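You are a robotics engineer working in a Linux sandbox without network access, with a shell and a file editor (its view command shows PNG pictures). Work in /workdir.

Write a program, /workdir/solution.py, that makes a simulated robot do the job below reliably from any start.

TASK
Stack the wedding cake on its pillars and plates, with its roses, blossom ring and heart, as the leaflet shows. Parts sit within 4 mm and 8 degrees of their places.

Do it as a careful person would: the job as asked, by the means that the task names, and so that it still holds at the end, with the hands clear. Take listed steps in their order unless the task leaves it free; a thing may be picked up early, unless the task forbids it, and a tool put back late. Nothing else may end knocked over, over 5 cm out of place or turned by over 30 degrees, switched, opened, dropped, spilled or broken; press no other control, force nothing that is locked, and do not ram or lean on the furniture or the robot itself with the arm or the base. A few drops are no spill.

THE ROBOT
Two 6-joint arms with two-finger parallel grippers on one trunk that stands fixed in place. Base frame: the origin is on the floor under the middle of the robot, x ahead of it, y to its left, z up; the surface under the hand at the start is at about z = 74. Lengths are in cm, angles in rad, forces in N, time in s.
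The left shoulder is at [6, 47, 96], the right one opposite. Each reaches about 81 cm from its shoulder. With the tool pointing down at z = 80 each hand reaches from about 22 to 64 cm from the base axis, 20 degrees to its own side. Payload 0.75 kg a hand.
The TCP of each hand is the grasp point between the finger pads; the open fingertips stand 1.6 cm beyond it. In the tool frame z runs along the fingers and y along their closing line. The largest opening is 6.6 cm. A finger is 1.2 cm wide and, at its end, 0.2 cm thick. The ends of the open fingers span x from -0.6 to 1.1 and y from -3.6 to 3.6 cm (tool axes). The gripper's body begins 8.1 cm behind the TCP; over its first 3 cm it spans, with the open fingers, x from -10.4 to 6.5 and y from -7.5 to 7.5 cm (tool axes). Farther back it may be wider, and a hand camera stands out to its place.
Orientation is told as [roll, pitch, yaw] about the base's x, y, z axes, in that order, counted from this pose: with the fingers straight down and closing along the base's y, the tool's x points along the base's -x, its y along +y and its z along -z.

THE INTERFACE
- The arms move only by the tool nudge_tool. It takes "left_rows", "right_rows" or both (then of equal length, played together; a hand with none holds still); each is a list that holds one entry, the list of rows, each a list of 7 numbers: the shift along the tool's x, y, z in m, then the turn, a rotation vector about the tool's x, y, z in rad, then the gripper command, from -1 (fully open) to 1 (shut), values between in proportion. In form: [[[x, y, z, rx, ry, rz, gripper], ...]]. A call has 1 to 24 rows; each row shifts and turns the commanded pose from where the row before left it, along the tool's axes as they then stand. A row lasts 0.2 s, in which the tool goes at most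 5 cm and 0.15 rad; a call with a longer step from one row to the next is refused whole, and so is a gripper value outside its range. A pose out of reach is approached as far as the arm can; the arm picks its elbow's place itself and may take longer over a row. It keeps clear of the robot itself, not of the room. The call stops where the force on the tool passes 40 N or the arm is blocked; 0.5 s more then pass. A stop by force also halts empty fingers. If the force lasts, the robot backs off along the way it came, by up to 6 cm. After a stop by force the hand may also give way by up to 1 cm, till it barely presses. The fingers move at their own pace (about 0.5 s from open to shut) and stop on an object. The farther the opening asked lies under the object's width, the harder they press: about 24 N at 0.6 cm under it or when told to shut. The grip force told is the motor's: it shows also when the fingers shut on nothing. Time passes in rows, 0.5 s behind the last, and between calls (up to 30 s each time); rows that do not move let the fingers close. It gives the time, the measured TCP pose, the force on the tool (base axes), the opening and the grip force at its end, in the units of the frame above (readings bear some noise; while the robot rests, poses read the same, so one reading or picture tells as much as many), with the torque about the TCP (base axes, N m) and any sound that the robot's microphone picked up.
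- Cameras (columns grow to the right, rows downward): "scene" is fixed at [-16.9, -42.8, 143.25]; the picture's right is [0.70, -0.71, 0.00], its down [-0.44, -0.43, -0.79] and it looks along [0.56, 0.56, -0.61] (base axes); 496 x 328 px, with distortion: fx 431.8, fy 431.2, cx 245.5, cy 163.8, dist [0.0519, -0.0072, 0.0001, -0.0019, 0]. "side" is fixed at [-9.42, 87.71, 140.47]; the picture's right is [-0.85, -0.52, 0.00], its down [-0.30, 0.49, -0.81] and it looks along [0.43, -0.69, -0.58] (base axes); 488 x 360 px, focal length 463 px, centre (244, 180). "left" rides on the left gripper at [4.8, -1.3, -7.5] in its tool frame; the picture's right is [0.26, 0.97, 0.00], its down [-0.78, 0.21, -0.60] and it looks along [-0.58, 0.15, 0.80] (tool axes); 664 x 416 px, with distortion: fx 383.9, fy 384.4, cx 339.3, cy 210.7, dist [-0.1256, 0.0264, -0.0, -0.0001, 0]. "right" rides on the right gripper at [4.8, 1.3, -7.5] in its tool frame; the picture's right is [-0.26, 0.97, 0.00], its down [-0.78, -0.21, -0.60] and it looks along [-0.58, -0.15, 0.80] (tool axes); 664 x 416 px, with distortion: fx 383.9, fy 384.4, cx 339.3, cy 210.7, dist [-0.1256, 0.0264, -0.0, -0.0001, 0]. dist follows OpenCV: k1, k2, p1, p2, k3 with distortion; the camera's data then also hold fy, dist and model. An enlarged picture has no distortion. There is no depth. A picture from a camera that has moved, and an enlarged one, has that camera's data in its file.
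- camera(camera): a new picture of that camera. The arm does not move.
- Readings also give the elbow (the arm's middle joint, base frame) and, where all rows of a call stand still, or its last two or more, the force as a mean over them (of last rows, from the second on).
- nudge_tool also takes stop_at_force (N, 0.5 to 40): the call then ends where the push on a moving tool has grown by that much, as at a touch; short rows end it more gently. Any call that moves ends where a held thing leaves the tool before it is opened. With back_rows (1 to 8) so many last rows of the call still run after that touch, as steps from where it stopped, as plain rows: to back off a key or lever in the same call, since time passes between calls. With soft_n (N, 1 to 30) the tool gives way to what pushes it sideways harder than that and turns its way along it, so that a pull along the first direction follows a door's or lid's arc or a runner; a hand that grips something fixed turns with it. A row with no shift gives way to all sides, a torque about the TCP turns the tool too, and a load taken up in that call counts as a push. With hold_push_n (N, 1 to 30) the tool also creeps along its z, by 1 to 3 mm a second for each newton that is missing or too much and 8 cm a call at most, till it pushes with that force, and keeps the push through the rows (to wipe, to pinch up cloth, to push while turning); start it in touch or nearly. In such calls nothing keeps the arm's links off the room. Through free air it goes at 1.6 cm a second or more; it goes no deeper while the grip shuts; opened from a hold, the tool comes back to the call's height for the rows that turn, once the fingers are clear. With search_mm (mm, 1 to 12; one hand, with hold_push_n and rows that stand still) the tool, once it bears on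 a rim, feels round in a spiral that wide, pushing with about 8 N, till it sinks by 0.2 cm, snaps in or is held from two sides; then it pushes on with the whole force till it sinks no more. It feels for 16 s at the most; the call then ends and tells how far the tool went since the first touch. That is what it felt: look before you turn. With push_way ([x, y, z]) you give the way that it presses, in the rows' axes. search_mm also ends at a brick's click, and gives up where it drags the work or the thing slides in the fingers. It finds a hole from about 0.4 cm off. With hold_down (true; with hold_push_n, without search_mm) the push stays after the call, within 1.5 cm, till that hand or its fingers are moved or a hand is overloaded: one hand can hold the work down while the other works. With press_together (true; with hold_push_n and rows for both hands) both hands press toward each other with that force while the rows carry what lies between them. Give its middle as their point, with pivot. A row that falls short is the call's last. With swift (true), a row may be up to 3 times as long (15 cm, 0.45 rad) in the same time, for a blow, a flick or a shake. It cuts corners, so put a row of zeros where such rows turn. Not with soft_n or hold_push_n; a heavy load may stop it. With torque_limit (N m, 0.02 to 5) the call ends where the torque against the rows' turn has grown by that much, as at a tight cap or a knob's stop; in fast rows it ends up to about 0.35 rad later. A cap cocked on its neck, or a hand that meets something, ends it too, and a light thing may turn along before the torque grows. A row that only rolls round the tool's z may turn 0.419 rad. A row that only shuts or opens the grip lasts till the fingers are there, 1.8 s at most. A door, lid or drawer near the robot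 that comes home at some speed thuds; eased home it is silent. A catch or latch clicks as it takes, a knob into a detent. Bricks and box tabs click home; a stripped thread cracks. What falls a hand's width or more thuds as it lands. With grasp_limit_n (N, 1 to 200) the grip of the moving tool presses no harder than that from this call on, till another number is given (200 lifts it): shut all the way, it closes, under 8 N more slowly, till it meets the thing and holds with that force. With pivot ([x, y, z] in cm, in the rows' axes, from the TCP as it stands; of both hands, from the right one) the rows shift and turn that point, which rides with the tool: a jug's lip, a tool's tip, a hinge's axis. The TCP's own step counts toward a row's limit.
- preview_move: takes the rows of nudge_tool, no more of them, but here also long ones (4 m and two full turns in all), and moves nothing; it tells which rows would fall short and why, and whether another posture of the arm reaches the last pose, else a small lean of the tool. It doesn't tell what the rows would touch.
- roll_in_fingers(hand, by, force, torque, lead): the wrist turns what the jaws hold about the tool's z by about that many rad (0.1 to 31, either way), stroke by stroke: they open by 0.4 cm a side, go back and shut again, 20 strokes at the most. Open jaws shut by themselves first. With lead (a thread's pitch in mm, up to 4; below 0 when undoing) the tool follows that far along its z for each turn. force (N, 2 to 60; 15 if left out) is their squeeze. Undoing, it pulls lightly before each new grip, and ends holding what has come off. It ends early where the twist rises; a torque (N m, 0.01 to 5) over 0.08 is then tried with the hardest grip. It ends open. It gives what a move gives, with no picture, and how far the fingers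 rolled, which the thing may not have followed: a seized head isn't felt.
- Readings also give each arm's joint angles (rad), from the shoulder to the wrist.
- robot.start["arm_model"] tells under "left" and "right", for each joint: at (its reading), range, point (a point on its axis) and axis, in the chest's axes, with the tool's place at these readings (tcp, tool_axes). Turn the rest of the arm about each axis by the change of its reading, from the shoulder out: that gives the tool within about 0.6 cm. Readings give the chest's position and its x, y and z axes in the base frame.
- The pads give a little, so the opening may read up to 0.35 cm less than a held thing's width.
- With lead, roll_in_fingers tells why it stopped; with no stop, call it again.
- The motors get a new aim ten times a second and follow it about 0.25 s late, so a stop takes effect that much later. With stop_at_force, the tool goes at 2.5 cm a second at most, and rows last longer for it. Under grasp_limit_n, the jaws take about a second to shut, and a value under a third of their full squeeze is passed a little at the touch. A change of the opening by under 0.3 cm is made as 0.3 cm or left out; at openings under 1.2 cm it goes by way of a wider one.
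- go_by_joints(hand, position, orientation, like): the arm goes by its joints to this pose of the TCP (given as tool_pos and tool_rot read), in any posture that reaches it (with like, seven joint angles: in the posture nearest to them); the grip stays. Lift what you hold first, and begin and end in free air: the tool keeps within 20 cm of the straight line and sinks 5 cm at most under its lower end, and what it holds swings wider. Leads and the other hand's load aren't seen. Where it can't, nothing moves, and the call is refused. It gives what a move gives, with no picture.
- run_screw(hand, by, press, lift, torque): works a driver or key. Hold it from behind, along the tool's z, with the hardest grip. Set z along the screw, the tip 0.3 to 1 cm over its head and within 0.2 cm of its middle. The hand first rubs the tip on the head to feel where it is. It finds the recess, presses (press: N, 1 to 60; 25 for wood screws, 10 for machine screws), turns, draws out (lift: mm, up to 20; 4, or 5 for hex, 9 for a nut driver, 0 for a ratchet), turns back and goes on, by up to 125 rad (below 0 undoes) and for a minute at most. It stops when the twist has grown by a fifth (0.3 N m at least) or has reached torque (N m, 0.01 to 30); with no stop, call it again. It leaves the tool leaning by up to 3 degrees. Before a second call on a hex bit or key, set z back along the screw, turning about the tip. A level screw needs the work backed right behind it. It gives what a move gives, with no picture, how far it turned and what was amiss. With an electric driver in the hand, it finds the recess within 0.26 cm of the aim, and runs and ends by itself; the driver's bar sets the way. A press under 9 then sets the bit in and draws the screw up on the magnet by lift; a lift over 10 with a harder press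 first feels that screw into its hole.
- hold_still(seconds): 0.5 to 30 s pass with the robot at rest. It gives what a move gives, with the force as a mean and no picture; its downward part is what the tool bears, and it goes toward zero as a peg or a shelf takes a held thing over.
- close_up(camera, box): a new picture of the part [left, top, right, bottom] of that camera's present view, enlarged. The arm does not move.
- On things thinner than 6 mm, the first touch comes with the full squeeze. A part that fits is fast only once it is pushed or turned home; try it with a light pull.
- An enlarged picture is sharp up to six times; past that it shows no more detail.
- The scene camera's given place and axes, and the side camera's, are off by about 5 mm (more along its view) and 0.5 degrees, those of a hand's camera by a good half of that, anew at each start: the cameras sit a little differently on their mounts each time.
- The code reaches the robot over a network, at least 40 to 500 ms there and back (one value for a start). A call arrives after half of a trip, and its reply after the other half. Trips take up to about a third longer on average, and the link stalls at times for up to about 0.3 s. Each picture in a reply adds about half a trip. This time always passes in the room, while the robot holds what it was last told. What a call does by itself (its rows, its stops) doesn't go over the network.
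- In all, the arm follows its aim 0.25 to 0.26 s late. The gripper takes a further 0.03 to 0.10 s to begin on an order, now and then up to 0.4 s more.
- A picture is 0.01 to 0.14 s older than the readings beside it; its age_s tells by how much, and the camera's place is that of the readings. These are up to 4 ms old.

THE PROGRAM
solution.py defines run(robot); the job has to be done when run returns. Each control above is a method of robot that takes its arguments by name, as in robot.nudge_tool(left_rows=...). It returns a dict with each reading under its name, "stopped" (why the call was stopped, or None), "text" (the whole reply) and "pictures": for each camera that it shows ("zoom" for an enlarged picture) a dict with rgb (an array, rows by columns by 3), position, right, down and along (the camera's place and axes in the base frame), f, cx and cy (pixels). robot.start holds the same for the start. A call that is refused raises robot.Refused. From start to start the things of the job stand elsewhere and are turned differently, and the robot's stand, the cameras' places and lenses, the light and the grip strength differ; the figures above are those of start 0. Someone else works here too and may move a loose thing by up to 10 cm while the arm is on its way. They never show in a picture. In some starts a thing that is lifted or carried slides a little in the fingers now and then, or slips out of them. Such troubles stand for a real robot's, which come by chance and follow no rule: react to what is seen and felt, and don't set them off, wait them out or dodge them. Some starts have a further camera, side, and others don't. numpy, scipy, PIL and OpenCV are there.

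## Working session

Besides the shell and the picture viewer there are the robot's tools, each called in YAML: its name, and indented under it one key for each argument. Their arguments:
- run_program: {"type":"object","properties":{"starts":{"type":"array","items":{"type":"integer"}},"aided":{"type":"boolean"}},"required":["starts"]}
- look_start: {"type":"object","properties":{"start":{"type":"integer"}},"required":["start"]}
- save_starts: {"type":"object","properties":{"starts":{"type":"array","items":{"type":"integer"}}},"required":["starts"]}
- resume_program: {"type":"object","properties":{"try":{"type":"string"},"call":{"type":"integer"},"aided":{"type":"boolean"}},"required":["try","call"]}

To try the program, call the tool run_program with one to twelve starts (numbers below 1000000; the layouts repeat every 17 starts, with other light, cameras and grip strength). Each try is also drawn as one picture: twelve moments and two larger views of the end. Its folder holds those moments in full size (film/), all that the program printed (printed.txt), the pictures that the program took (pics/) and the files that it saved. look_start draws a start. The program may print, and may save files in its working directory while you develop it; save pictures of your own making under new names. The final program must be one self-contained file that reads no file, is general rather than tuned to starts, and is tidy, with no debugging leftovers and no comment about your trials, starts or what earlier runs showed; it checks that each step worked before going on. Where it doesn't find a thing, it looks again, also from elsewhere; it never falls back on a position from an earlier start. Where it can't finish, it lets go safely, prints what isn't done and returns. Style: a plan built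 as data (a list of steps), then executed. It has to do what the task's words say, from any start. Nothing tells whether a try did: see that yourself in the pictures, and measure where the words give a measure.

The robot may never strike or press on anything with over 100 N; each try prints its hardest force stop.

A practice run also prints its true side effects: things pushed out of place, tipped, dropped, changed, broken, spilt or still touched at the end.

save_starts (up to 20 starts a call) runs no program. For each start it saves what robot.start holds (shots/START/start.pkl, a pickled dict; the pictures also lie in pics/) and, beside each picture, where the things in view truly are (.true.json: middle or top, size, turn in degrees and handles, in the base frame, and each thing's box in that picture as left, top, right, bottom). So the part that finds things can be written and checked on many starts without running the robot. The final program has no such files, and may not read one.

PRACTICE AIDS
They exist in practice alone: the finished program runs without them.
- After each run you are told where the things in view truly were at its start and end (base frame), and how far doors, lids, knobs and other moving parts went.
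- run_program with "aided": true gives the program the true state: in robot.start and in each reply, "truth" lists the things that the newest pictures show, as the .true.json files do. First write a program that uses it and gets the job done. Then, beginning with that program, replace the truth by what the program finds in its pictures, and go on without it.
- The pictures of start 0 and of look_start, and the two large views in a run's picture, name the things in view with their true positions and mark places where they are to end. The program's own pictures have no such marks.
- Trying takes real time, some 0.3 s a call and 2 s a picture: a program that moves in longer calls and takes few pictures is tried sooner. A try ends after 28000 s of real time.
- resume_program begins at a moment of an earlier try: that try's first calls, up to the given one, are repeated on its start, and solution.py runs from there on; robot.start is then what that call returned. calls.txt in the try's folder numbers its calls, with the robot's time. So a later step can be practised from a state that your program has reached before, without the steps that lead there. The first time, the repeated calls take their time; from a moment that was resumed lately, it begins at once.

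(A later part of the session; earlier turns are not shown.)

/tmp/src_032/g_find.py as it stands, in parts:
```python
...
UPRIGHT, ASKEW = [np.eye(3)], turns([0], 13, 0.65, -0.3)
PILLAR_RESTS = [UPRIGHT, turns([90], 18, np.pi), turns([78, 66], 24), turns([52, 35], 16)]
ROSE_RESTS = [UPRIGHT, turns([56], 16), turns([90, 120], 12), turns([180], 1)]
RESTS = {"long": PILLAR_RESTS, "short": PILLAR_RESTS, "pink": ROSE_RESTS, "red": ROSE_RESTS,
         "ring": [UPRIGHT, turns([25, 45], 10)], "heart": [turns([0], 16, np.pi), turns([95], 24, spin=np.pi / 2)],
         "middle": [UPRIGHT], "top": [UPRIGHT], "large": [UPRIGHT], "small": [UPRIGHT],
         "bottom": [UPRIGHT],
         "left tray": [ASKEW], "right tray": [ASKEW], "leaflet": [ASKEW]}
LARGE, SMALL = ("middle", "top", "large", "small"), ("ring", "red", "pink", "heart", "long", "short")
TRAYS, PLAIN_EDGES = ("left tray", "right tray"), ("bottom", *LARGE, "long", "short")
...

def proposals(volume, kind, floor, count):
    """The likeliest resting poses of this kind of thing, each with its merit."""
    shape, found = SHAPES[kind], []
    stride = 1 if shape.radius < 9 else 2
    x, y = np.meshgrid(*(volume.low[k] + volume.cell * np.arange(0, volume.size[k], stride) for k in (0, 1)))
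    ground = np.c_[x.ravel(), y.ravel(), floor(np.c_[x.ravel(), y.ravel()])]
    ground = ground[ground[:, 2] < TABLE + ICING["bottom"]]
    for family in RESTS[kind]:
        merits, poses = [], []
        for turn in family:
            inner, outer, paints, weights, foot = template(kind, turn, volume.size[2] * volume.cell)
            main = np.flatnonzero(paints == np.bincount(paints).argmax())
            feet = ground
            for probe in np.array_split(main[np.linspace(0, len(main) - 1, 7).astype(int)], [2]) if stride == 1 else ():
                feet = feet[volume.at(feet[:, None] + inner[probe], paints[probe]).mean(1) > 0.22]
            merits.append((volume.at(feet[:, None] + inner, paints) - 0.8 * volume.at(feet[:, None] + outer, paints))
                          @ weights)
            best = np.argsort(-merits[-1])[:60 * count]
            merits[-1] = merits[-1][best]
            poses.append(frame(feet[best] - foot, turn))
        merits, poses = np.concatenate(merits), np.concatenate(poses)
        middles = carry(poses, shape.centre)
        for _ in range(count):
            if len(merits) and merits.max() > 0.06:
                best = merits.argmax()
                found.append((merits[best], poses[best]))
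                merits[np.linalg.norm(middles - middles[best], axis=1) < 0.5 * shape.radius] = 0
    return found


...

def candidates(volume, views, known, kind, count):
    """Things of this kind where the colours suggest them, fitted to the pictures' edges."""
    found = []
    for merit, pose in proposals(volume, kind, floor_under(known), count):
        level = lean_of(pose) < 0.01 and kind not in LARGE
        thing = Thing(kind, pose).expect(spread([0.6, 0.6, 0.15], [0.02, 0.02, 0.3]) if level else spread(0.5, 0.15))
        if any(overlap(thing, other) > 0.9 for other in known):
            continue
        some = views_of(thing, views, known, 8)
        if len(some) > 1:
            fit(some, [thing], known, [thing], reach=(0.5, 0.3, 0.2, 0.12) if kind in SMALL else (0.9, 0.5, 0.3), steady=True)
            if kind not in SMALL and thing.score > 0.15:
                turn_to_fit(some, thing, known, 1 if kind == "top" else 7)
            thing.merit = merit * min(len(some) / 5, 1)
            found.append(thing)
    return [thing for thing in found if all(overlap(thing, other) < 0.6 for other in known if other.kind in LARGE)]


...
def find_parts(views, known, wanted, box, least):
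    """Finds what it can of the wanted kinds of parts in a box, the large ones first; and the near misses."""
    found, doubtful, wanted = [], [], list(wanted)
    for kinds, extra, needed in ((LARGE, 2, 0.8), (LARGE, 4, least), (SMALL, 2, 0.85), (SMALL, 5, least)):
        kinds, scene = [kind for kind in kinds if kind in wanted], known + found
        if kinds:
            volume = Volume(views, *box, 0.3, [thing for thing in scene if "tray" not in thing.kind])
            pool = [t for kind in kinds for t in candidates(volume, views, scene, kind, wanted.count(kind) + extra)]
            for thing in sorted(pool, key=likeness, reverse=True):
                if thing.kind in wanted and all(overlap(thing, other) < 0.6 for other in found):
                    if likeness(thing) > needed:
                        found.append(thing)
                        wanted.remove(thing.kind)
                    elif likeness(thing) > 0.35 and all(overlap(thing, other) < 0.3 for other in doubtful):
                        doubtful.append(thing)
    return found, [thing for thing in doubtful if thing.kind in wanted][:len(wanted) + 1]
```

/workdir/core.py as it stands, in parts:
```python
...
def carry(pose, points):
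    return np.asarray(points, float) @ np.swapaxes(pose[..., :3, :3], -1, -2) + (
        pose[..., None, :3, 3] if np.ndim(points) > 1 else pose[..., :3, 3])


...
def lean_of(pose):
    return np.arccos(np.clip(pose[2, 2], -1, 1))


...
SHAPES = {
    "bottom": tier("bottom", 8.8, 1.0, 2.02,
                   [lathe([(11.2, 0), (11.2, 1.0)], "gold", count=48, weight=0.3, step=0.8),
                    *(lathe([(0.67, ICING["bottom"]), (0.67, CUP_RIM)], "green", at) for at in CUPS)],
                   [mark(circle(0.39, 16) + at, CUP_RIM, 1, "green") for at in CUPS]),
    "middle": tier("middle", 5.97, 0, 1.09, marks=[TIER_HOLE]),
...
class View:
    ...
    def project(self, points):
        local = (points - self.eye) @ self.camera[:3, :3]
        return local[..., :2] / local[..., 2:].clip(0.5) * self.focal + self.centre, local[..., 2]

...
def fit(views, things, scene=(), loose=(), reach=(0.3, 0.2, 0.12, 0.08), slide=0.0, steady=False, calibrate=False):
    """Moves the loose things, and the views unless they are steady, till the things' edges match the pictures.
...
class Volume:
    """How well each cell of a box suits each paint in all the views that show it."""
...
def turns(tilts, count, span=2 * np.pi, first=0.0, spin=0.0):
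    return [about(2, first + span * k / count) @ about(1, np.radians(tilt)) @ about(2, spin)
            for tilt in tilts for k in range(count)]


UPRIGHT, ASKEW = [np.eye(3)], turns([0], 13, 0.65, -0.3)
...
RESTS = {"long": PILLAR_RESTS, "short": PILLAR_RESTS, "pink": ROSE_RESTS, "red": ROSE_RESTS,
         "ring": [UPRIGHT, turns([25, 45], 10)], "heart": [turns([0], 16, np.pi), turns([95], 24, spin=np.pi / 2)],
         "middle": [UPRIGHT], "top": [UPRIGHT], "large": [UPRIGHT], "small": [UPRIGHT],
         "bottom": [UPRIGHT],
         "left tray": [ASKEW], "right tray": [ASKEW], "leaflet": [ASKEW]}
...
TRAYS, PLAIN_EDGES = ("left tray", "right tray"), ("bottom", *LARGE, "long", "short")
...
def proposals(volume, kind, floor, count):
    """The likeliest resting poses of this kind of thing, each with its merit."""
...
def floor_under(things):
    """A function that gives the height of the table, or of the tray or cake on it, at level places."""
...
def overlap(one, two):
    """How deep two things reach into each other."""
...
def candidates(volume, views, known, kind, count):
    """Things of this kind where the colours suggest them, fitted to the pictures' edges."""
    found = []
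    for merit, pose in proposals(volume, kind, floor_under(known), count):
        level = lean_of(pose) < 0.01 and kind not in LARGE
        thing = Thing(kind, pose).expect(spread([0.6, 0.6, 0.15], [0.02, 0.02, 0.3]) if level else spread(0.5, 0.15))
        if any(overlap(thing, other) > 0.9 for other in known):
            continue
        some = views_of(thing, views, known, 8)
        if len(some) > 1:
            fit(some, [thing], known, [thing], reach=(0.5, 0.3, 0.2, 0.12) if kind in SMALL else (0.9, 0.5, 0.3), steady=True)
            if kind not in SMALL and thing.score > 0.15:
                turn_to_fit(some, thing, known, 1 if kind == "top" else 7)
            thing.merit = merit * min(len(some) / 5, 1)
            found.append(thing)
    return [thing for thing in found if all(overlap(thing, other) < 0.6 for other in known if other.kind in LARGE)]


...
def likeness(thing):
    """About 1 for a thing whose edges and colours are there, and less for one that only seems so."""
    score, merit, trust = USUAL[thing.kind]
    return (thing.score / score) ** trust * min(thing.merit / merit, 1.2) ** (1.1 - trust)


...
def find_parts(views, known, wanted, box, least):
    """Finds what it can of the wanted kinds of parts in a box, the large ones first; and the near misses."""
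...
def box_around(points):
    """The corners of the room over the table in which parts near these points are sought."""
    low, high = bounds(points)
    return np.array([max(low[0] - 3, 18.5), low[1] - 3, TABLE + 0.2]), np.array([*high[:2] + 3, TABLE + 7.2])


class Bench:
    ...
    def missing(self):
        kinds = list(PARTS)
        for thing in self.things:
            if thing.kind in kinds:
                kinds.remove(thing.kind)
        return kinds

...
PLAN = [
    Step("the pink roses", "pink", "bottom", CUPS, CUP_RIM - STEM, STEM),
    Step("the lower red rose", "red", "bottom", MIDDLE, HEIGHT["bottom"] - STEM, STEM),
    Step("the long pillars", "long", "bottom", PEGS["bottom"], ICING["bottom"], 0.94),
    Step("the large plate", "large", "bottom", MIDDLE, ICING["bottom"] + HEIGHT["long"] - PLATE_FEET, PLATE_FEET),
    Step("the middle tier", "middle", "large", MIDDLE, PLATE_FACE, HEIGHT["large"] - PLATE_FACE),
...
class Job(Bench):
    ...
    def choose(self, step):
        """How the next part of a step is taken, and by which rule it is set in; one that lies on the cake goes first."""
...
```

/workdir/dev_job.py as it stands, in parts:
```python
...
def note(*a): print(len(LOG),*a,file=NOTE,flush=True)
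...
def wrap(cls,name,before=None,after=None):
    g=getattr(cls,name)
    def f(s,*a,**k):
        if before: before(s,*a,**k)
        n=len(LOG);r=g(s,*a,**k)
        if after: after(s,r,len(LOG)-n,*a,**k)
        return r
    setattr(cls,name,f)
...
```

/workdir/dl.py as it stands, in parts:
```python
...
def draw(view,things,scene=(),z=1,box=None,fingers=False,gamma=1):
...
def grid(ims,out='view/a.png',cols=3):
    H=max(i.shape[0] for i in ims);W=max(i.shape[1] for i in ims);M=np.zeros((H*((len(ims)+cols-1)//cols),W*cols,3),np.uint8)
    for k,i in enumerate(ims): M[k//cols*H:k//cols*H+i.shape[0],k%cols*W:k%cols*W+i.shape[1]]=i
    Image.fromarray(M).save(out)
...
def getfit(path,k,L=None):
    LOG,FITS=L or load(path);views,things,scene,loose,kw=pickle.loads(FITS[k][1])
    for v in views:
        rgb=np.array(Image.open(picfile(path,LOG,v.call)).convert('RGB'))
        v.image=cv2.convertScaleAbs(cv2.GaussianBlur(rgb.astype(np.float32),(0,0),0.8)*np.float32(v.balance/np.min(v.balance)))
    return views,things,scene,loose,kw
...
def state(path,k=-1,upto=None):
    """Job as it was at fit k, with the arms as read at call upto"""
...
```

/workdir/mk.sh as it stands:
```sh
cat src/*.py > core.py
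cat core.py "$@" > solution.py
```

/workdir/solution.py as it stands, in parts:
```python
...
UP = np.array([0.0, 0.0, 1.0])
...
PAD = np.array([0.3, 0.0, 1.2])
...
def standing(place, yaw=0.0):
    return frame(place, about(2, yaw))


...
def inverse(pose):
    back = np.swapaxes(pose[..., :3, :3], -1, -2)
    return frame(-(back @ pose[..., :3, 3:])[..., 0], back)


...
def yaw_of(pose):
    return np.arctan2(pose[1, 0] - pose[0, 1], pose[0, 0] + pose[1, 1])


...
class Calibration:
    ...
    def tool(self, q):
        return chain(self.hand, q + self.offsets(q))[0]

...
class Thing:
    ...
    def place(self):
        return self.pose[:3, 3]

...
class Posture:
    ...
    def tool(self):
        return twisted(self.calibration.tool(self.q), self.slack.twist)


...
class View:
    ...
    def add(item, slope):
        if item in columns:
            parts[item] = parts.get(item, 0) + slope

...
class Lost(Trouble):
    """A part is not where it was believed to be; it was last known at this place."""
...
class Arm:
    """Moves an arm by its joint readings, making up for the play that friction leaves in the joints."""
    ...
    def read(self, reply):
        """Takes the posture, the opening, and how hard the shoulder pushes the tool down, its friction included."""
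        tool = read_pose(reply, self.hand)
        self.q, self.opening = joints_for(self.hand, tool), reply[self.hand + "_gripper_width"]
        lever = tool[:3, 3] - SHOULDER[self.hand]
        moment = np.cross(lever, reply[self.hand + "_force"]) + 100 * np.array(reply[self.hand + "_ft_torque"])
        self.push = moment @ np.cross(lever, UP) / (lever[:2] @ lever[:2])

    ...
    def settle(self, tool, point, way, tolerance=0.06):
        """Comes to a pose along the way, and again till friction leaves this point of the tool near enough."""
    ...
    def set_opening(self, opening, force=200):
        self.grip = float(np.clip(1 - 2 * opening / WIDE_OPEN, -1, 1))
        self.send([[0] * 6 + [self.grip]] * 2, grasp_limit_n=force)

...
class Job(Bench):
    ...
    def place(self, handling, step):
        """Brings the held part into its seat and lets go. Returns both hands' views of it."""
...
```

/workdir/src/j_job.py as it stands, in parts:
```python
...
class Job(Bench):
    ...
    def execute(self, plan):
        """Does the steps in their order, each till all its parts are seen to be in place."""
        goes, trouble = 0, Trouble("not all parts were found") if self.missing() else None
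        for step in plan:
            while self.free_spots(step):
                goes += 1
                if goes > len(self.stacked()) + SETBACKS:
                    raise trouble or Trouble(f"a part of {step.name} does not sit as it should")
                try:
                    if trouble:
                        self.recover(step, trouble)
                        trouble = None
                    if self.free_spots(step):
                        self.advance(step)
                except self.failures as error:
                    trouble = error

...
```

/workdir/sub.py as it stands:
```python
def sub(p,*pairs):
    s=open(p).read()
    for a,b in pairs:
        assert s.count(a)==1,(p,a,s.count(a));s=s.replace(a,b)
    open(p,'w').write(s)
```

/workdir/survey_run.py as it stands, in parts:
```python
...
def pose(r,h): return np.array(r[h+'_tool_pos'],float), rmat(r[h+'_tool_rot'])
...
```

```bash
cd /workdir && cat > t97.py <<'E'
from dl import *
import core
def setup(path,k):
    views,things,scene,loose,kw=getfit(path,k);fit(views,things,scene,loose,**kw);return views,list(scene)
if __name__=='__main__':
    views,scene=setup('runs/032_start1066',135)
    box=box_around(np.array([[22,-15,75],[45,8,75.]]))
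    vol=Volume(views,*box,0.3,[t for t in scene if 'tray' not in t.kind])
    for m,p in proposals(vol,'heart',floor_under(scene),6): print(round(m,2),carry(p,SHAPES['heart'].centre),round(lean_of(p)*57))
    C=candidates(vol,views,scene,'heart',6)
    for t in C: print(t.middle,round(lean_of(t.pose)*57),'%.2f %.2f like %.2f'%(t.score,t.merit,likeness(t)))
    ims=[]
    for v in views:
        c=v.project(np.array([33.7,-5.5,75.1]))[0];c=c.clip([90,80],v.size-[90,80])
        ims.append(draw(v,sorted(C,key=likeness)[-1:],scene,z=2,box=[*(c-[90,80]),*(c+[90,80])]))
    grid(ims,cols=4)
E
python t97.py; sed -n 1,22p src/b_solids.py
```

```text
0.17 [34.6  -8.1  77.34] 0
0.14 [32.8  -7.8  77.34] 0
0.1 [33.7  -6.6  77.34] 0
0.31 [33.4  -6.68 75.34] 95
0.23 [33.97 -8.07 75.34] 95
0.21 [32.1  -8.06 75.34] 95
0.2 [33.13 -9.27 75.34] 95
0.15 [35.   -6.94 75.34] 95
0.14 [31.94 -6.5  75.34] 95
[34.57 -8.13 76.83] 1 0.10 0.17 like 0.21
[32.71 -7.69 76.99] 1 0.06 0.14 like 0.12
[33.52 -6.63 77.04] 1 0.06 0.10 like 0.12
[33.93 -7.56 75.34] 93 0.21 0.23 like 0.45
[32.35 -8.27 75.24] 91 0.13 0.21 like 0.29
[33.07 -9.47 75.3 ] 93 0.17 0.20 like 0.37
[35.16 -6.63 75.38] 94 0.15 0.15 like 0.31

# ---------------------------------------------------------------- solid models

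PAINTS = ("white", "green", "gold", "pink", "red", "purple", "dark", "polished")
PAINT_RANGES = np.float32([  # hue, its half range, least and most tint; polished gold mirrors what is near it
    (0, 180, 0, 0.4), (-114, 20, 0.3, 9), (-62, 12, 0.5, 9), (23, 14, 0.45, 1.3), (10, 10, 0.8, 9), (83, 10, 0.5, 9),
    (0, 180, 0, 9), (-25, 50, 0.3, 9)])


class Solid:
    """A convex body lofted through rings of points, which run anticlockwise and upward."""

    def __init__(self, rings, paint, weight=1.0, creases=None, step=0.2):
        rings = np.asarray(rings, float)
        self.rings, self.paint, self.weight = rings, paint, weight
        ahead = np.roll(rings, -1, 1)
        sides = unit(cross(ahead[1:] - rings[:-1], rings[1:] - ahead[:-1]))
        caps = unit(cross(rings[[0, -1]], ahead[[0, -1]]).sum(1)) * [[-1], [1]]
        count = rings.shape[1]
        levels = np.concatenate([np.tile(caps[0], (1, count, 1)), sides, np.tile(caps[1], (1, count, 1))])
        corners = rings.reshape(-1, 3)
        self.normals = np.vstack([sides.reshape(-1, 3), caps])
```

View /workdir/view/a.png

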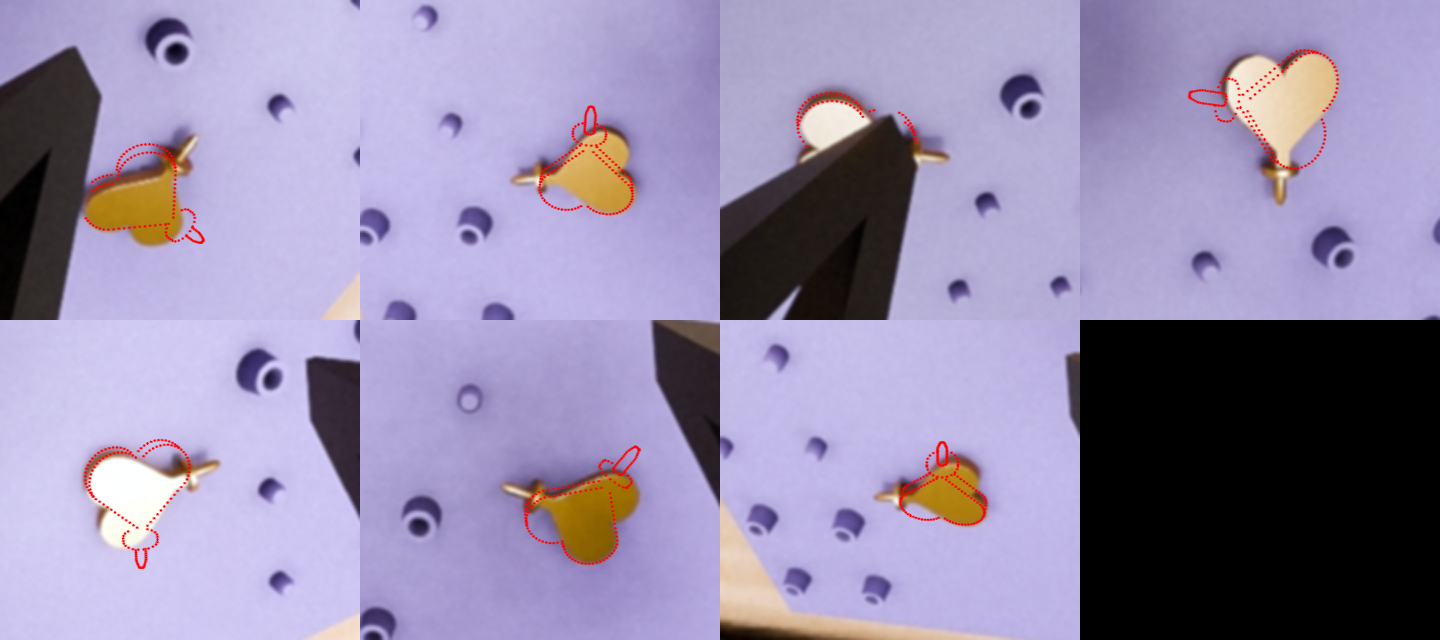

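```bash
cd /workdir && cat > /tmp/e.py <<'E'
from sub import sub
sub('src/g_find.py',
('''        if any(overlap(thing, other) > 0.9 for other in known):
            continue''','''        if any(overlap(thing, other) > 0.9 for other in known if other.kind not in TRAYS):
            continue'''))
E
PYTHONPATH=$PYTHONPATH:. python /tmp/e.py && sh mk.sh dev_job.py && python t97.py | tail -8; cat > t98.py <<'E'
from dl import *
from t97 import setup
J=state('runs/032_start1066',135,741);views,scene=setup('runs/032_start1066',135)
found,d=find_parts(views,scene,['heart'],box_around(np.array([[22,-15,75],[45,8,75.]])),0.78)
print([(t.kind,t.place,likeness(t)) for t in found]);J.things+=found
for a in J.arms.values(): a.opening=6.6
h,w=J.choose(PLAN[-1]);print(h.arm.hand,h.spot,w.any_turn,h.width,np.degrees(np.arccos(-h.grasp[2,2])),h.aim)
E
python t98.py
cat > t99.py <<'E'
from dl import *
from t97 import setup
import core,time
views,scene=setup('runs/032_start1070',66)
print([(t.kind,t.place) for t in scene if t.kind in('heart','large')])
box=box_around(np.array([[22,-16,75],[44,6,75.]]))
vol=Volume(views,*box,0.3,[t for t in scene if 'tray' not in t.kind])
RESTS['large']=[UPRIGHT,turns([12],10),turns([25,40],14)]
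t0=time.time();C=candidates(vol,views,scene,'large',3);print(time.time()-t0)
for t in C: print(t.middle,round(lean_of(t.pose)*57),'%.2f %.2f like %.2f'%(t.score,t.merit,likeness(t)))
grid([draw(v,sorted(C,key=likeness)[-1:],scene,z=0.55) for v in views],cols=4)
E
python t99.py
```

```text
[32.71 -7.69 76.99] 1 0.06 0.14 like 0.12
[33.52 -6.63 77.04] 1 0.06 0.10 like 0.12
[33.24 -6.63 75.37] 96 0.44 0.31 like 0.91
[33.93 -7.56 75.34] 93 0.21 0.23 like 0.45
[32.35 -8.27 75.24] 91 0.13 0.21 like 0.29
[33.07 -9.47 75.3 ] 93 0.17 0.20 like 0.37
[35.16 -6.63 75.38] 94 0.15 0.15 like 0.31
[32.53 -6.5  75.33] 91 0.17 0.14 like 0.35
[('heart', array([33.21, -4.11, 75.63]), np.float64(0.9102333960102145))]
right 0 True 3.95 78.0 [[-0.01  1.   -0.03 33.3 ]
 [ 0.95  0.02  0.31 -8.75]
 [ 0.31 -0.02 -0.95 76.26]
 [ 0.    0.    0.    1.  ]]
[('heart', array([ 30.36, -11.24,  74.92]))]
1.7867364883422852
[32.43 -5.33 76.77] 7 0.20 0.22 like 0.36
[34.85 -1.12 76.05] 2 0.13 0.18 like 0.23
[31.31 -2.18 75.58] 2 0.12 0.18 like 0.22
[32.81 -4.89 77.28] 17 0.21 0.30 like 0.41
[30.25 -3.64 76.29] 12 0.11 0.20 like 0.22
[32.63 -4.72 78.71] 23 0.68 0.42 like 1.14
[35.63 -6.76 79.09] 42 0.09 0.22 like 0.19
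[29.06 -5.36 79.38] 40 0.09 0.20 like 0.18
```

View /workdir/view/a.png

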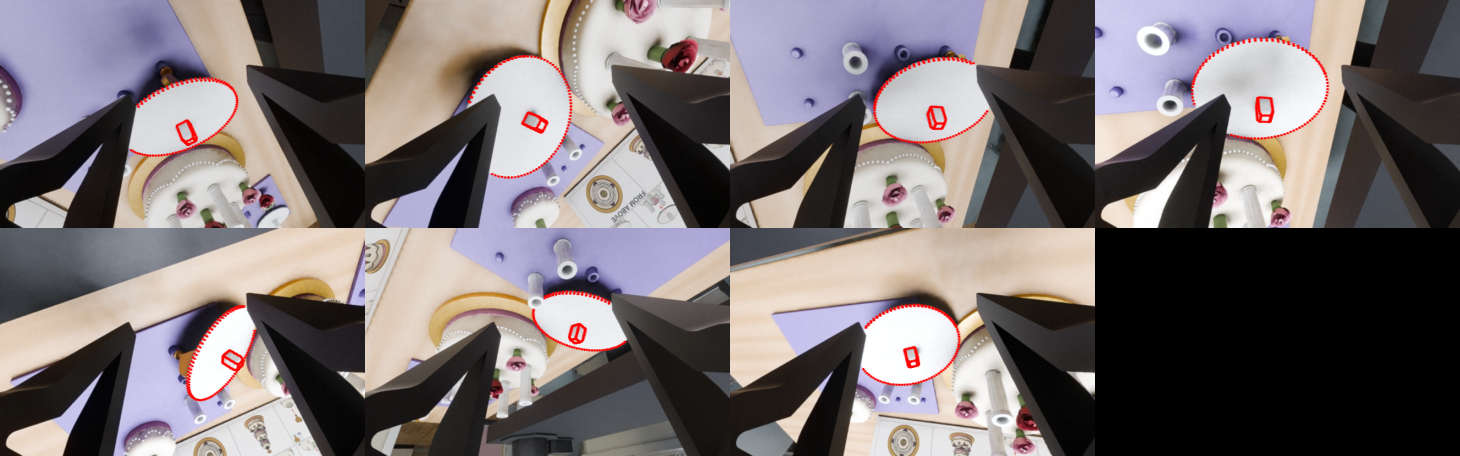

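```bash
cd /workdir && cat > /tmp/e.py <<'E'
from sub import sub
sub('src/g_find.py',
('''RESTS = {"long": PILLAR_RESTS, "short": PILLAR_RESTS, "pink": ROSE_RESTS, "red": ROSE_RESTS,
         "ring": [UPRIGHT, turns([25, 45], 10)], "heart": [turns([0], 16, np.pi), turns([95], 24, spin=np.pi / 2)],
         "middle": [UPRIGHT], "top": [UPRIGHT], "large": [UPRIGHT], "small": [UPRIGHT],
         "bottom": [UPRIGHT],
         "left tray": [ASKEW], "right tray": [ASKEW], "leaflet": [ASKEW]}
''','''DISC_RESTS = [UPRIGHT, turns([12], 10), turns([25, 40], 14), turns([55, 72], 24)]
RESTS = {"long": PILLAR_RESTS, "short": PILLAR_RESTS, "pink": ROSE_RESTS, "red": ROSE_RESTS,
         "ring": [UPRIGHT, turns([25, 45], 10)], "heart": [turns([0], 16, np.pi), turns([95], 24, spin=np.pi / 2)],
         "middle": DISC_RESTS, "top": DISC_RESTS, "large": DISC_RESTS, "small": DISC_RESTS,
         "bottom": [UPRIGHT], "left tray": [ASKEW], "right tray": [ASKEW], "leaflet": [ASKEW]}
'''),
('''def proposals(volume, kind, floor, count):
    """The likeliest resting poses of this kind of thing, each with its merit."""''',
'''def proposals(volume, kind, floor, count, families=1):
    """The likeliest poses of this kind of thing in so many of the ways in which it may rest, each with its merit."""'''),
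('''    for family in RESTS[kind]:''','''    for family in RESTS[kind][:families]:'''),
('''def candidates(volume, views, known, kind, count):''','''def candidates(volume, views, known, kind, count, families=1):'''),
('''floor_under(known), count):''','''floor_under(known), count, families):'''),
('''    for kinds, extra, needed in ((LARGE, 2, 0.8), (LARGE, 4, least), (SMALL, 2, 0.85), (SMALL, 5, least)):
''','''    rounds = (LARGE, 2, 1, 0.8), (LARGE, 4, 4, least), (SMALL, 2, 4, 0.85), (SMALL, 5, 4, least)
    for kinds, extra, families, needed in rounds:
'''),
('''            pool = [t for kind in kinds for t in candidates(volume, views, scene, kind, wanted.count(kind) + extra)]
''','''            pool = [thing for kind in kinds
                    for thing in candidates(volume, views, scene, kind, wanted.count(kind) + extra, families)]
'''))
sub('src/j_job.py',
('''                goes += 1
''','''                goes += 4 if trouble and step.kind in self.missing() else 1
'''))
E
PYTHONPATH=$PYTHONPATH:. python /tmp/e.py && sh mk.sh dev_job.py && cat dev_rec.py dev_inj.py; grep -n "candidates(\|proposals(" src/*.py
```

```text
# ---- dev recorder
import pickle,time,resource
LOG=[]
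class Rec:
    def __init__(s,robot): s._r=robot;s.start=robot.start;s.Refused=robot.Refused;LOG.append(('start',{},{k:v for k,v in robot.start.items() if k!='text'}))
    def __getattr__(s,n):
        def f(**k):
            r=getattr(s._r,n)(**k);LOG.append((n,k,{a:b for a,b in r.items() if a!='text'}));return r
        return f

# ---- injected tests
CASES={(37.0,14.85):'pink',(37.83,15.04):None,(36.61,5.15):'long',(34.75,10.55):'short',(33,9.86):'ring',(32.91,19.84):'shift',(34.97,0.45):'heart',(38.98,11.87):'red'}
DONE=set()
def case(J): return CASES[min(CASES,key=lambda c:np.linalg.norm(np.array(c)-C0[0][:2]))]
C0=[];wrap(Job,'survey',after=lambda J,r,n:(C0.append(J.cake.place.copy()),note('CASE',case(J))))
def _drop(J,h,step,views,aim):
    if case(J)==step.kind and 'drop' not in DONE:
        DONE.add('drop');arm=h.arm;seat=J.seat(step,h.spot)[:3,3];inw=(J.support(step).place-seat)*[1,1,0]
        off={'pink':3.3*unit(inw),'long':2.0*about(2,np.pi)@unit(inw),'short':1.4*about(2,1.3)@unit(inw)}.get(step.kind,np.array([0,2.4*SIDE[arm.hand],0]))
        arm.glide(shifted(arm.tool(),off));part,arm.held=arm.held,None;arm.set_opening(arm.opening+1.5);note('INJECT drop');raise Lost(part,carry(arm.tool(),PAD))
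wrap(Job,'line_up',before=_drop)
def _chk(J,step,spot,part,views):
    if case(J) in(None,'pink','shift') and step.name not in DONE: DONE.add(step.name);note('INJECT doubt');raise Lost(part,part.place)
wrap(Job,'check',before=_chk)
def _shift(J,h):
    if case(J)=='shift' and h.part.kind in('red','large') and h.part.kind not in DONE:
        DONE.add(h.part.kind);note('INJECT shift')
        for t in J.stacked(): t.pose=shifted(t.pose,[5,-2,0] if h.part.kind=='red' else [2,6,0])
wrap(Job,'pick',before=_shift)
src/g_find.py:151:def proposals(volume, kind, floor, count, families=1):
src/g_find.py:242:def candidates(volume, views, known, kind, count, families=1):
src/g_find.py:245:    for merit, pose in proposals(volume, kind, floor_under(known), count, families):
src/g_find.py:260:def edge_proposals(views, scene, kind, spots, count):
src/g_find.py:297:                    for thing in candidates(volume, views, scene, kind, wanted.count(kind) + extra, families)]
src/h_bench.py:208:            found = proposals(Volume(views, low, high, 0.4, [self.cake]), kind, floor_under([]), 3)
src/h_bench.py:291:        found = max(candidates(volume, views, [], "bottom", 2), key=lambda thing: thing.score, default=None)
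src/j_job.py:302:        for guess in guesses + edge_proposals(views[::3], self.things, step.kind, spots, 12):
```

```bash
cd /workdir && cat > dev_drop.py <<'E'

# ---- injected tests: drops of large parts, turned tiers
DONE=set();RNG=[]
wrap(Job,'survey',after=lambda J,r,n:RNG.append(np.random.default_rng(int(J.cake.place[0]*1000))))
_follow=Arm.follow
def follow(s,path,learn=0.0):
    if s.held and s.held.kind in('large','small') and s.held.kind not in DONE and len(path)>9:
        DONE.add(s.held.kind);n=int(len(path)*RNG[0].uniform(0.3,0.75));_follow(s,path[:n])
        part,s.held=s.held,None;s.set_opening(s.opening+1.5);note('INJECT drop',part.kind,carry(s.tool(),PAD));print('INJECT drop',part.kind,carry(s.tool(),PAD));raise Lost(part,carry(s.tool(),PAD))
    return _follow(s,path,learn)
Arm.follow=follow
def _turn(J,h,step):
    if step.kind in('middle','top') and step.kind not in DONE:
        DONE.add(step.kind);arm,p=h.arm,h.part;pose=arm.tool()@p.pose;R=standing((0,0,0),np.radians(RNG[0].choice([-14,-8,8,14])))
        note('INJECT turn',yaw_of(R)*57);arm.settle(pose@R@inverse(p.pose),p.place,-UP);p.pose=p.pose@inverse(R)
wrap(Job,'lower',before=_turn)
wrap(Arm,'sink',after=lambda s,r,n,d,c,m:note('     sink',n,r,'push %.1f of %.1f'%(s.push,m)))
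E
sh mk.sh dev_job.py dev_drop.py && python -c "import ast;ast.parse(open('solution.py').read())"
```

```text
(no output)
```

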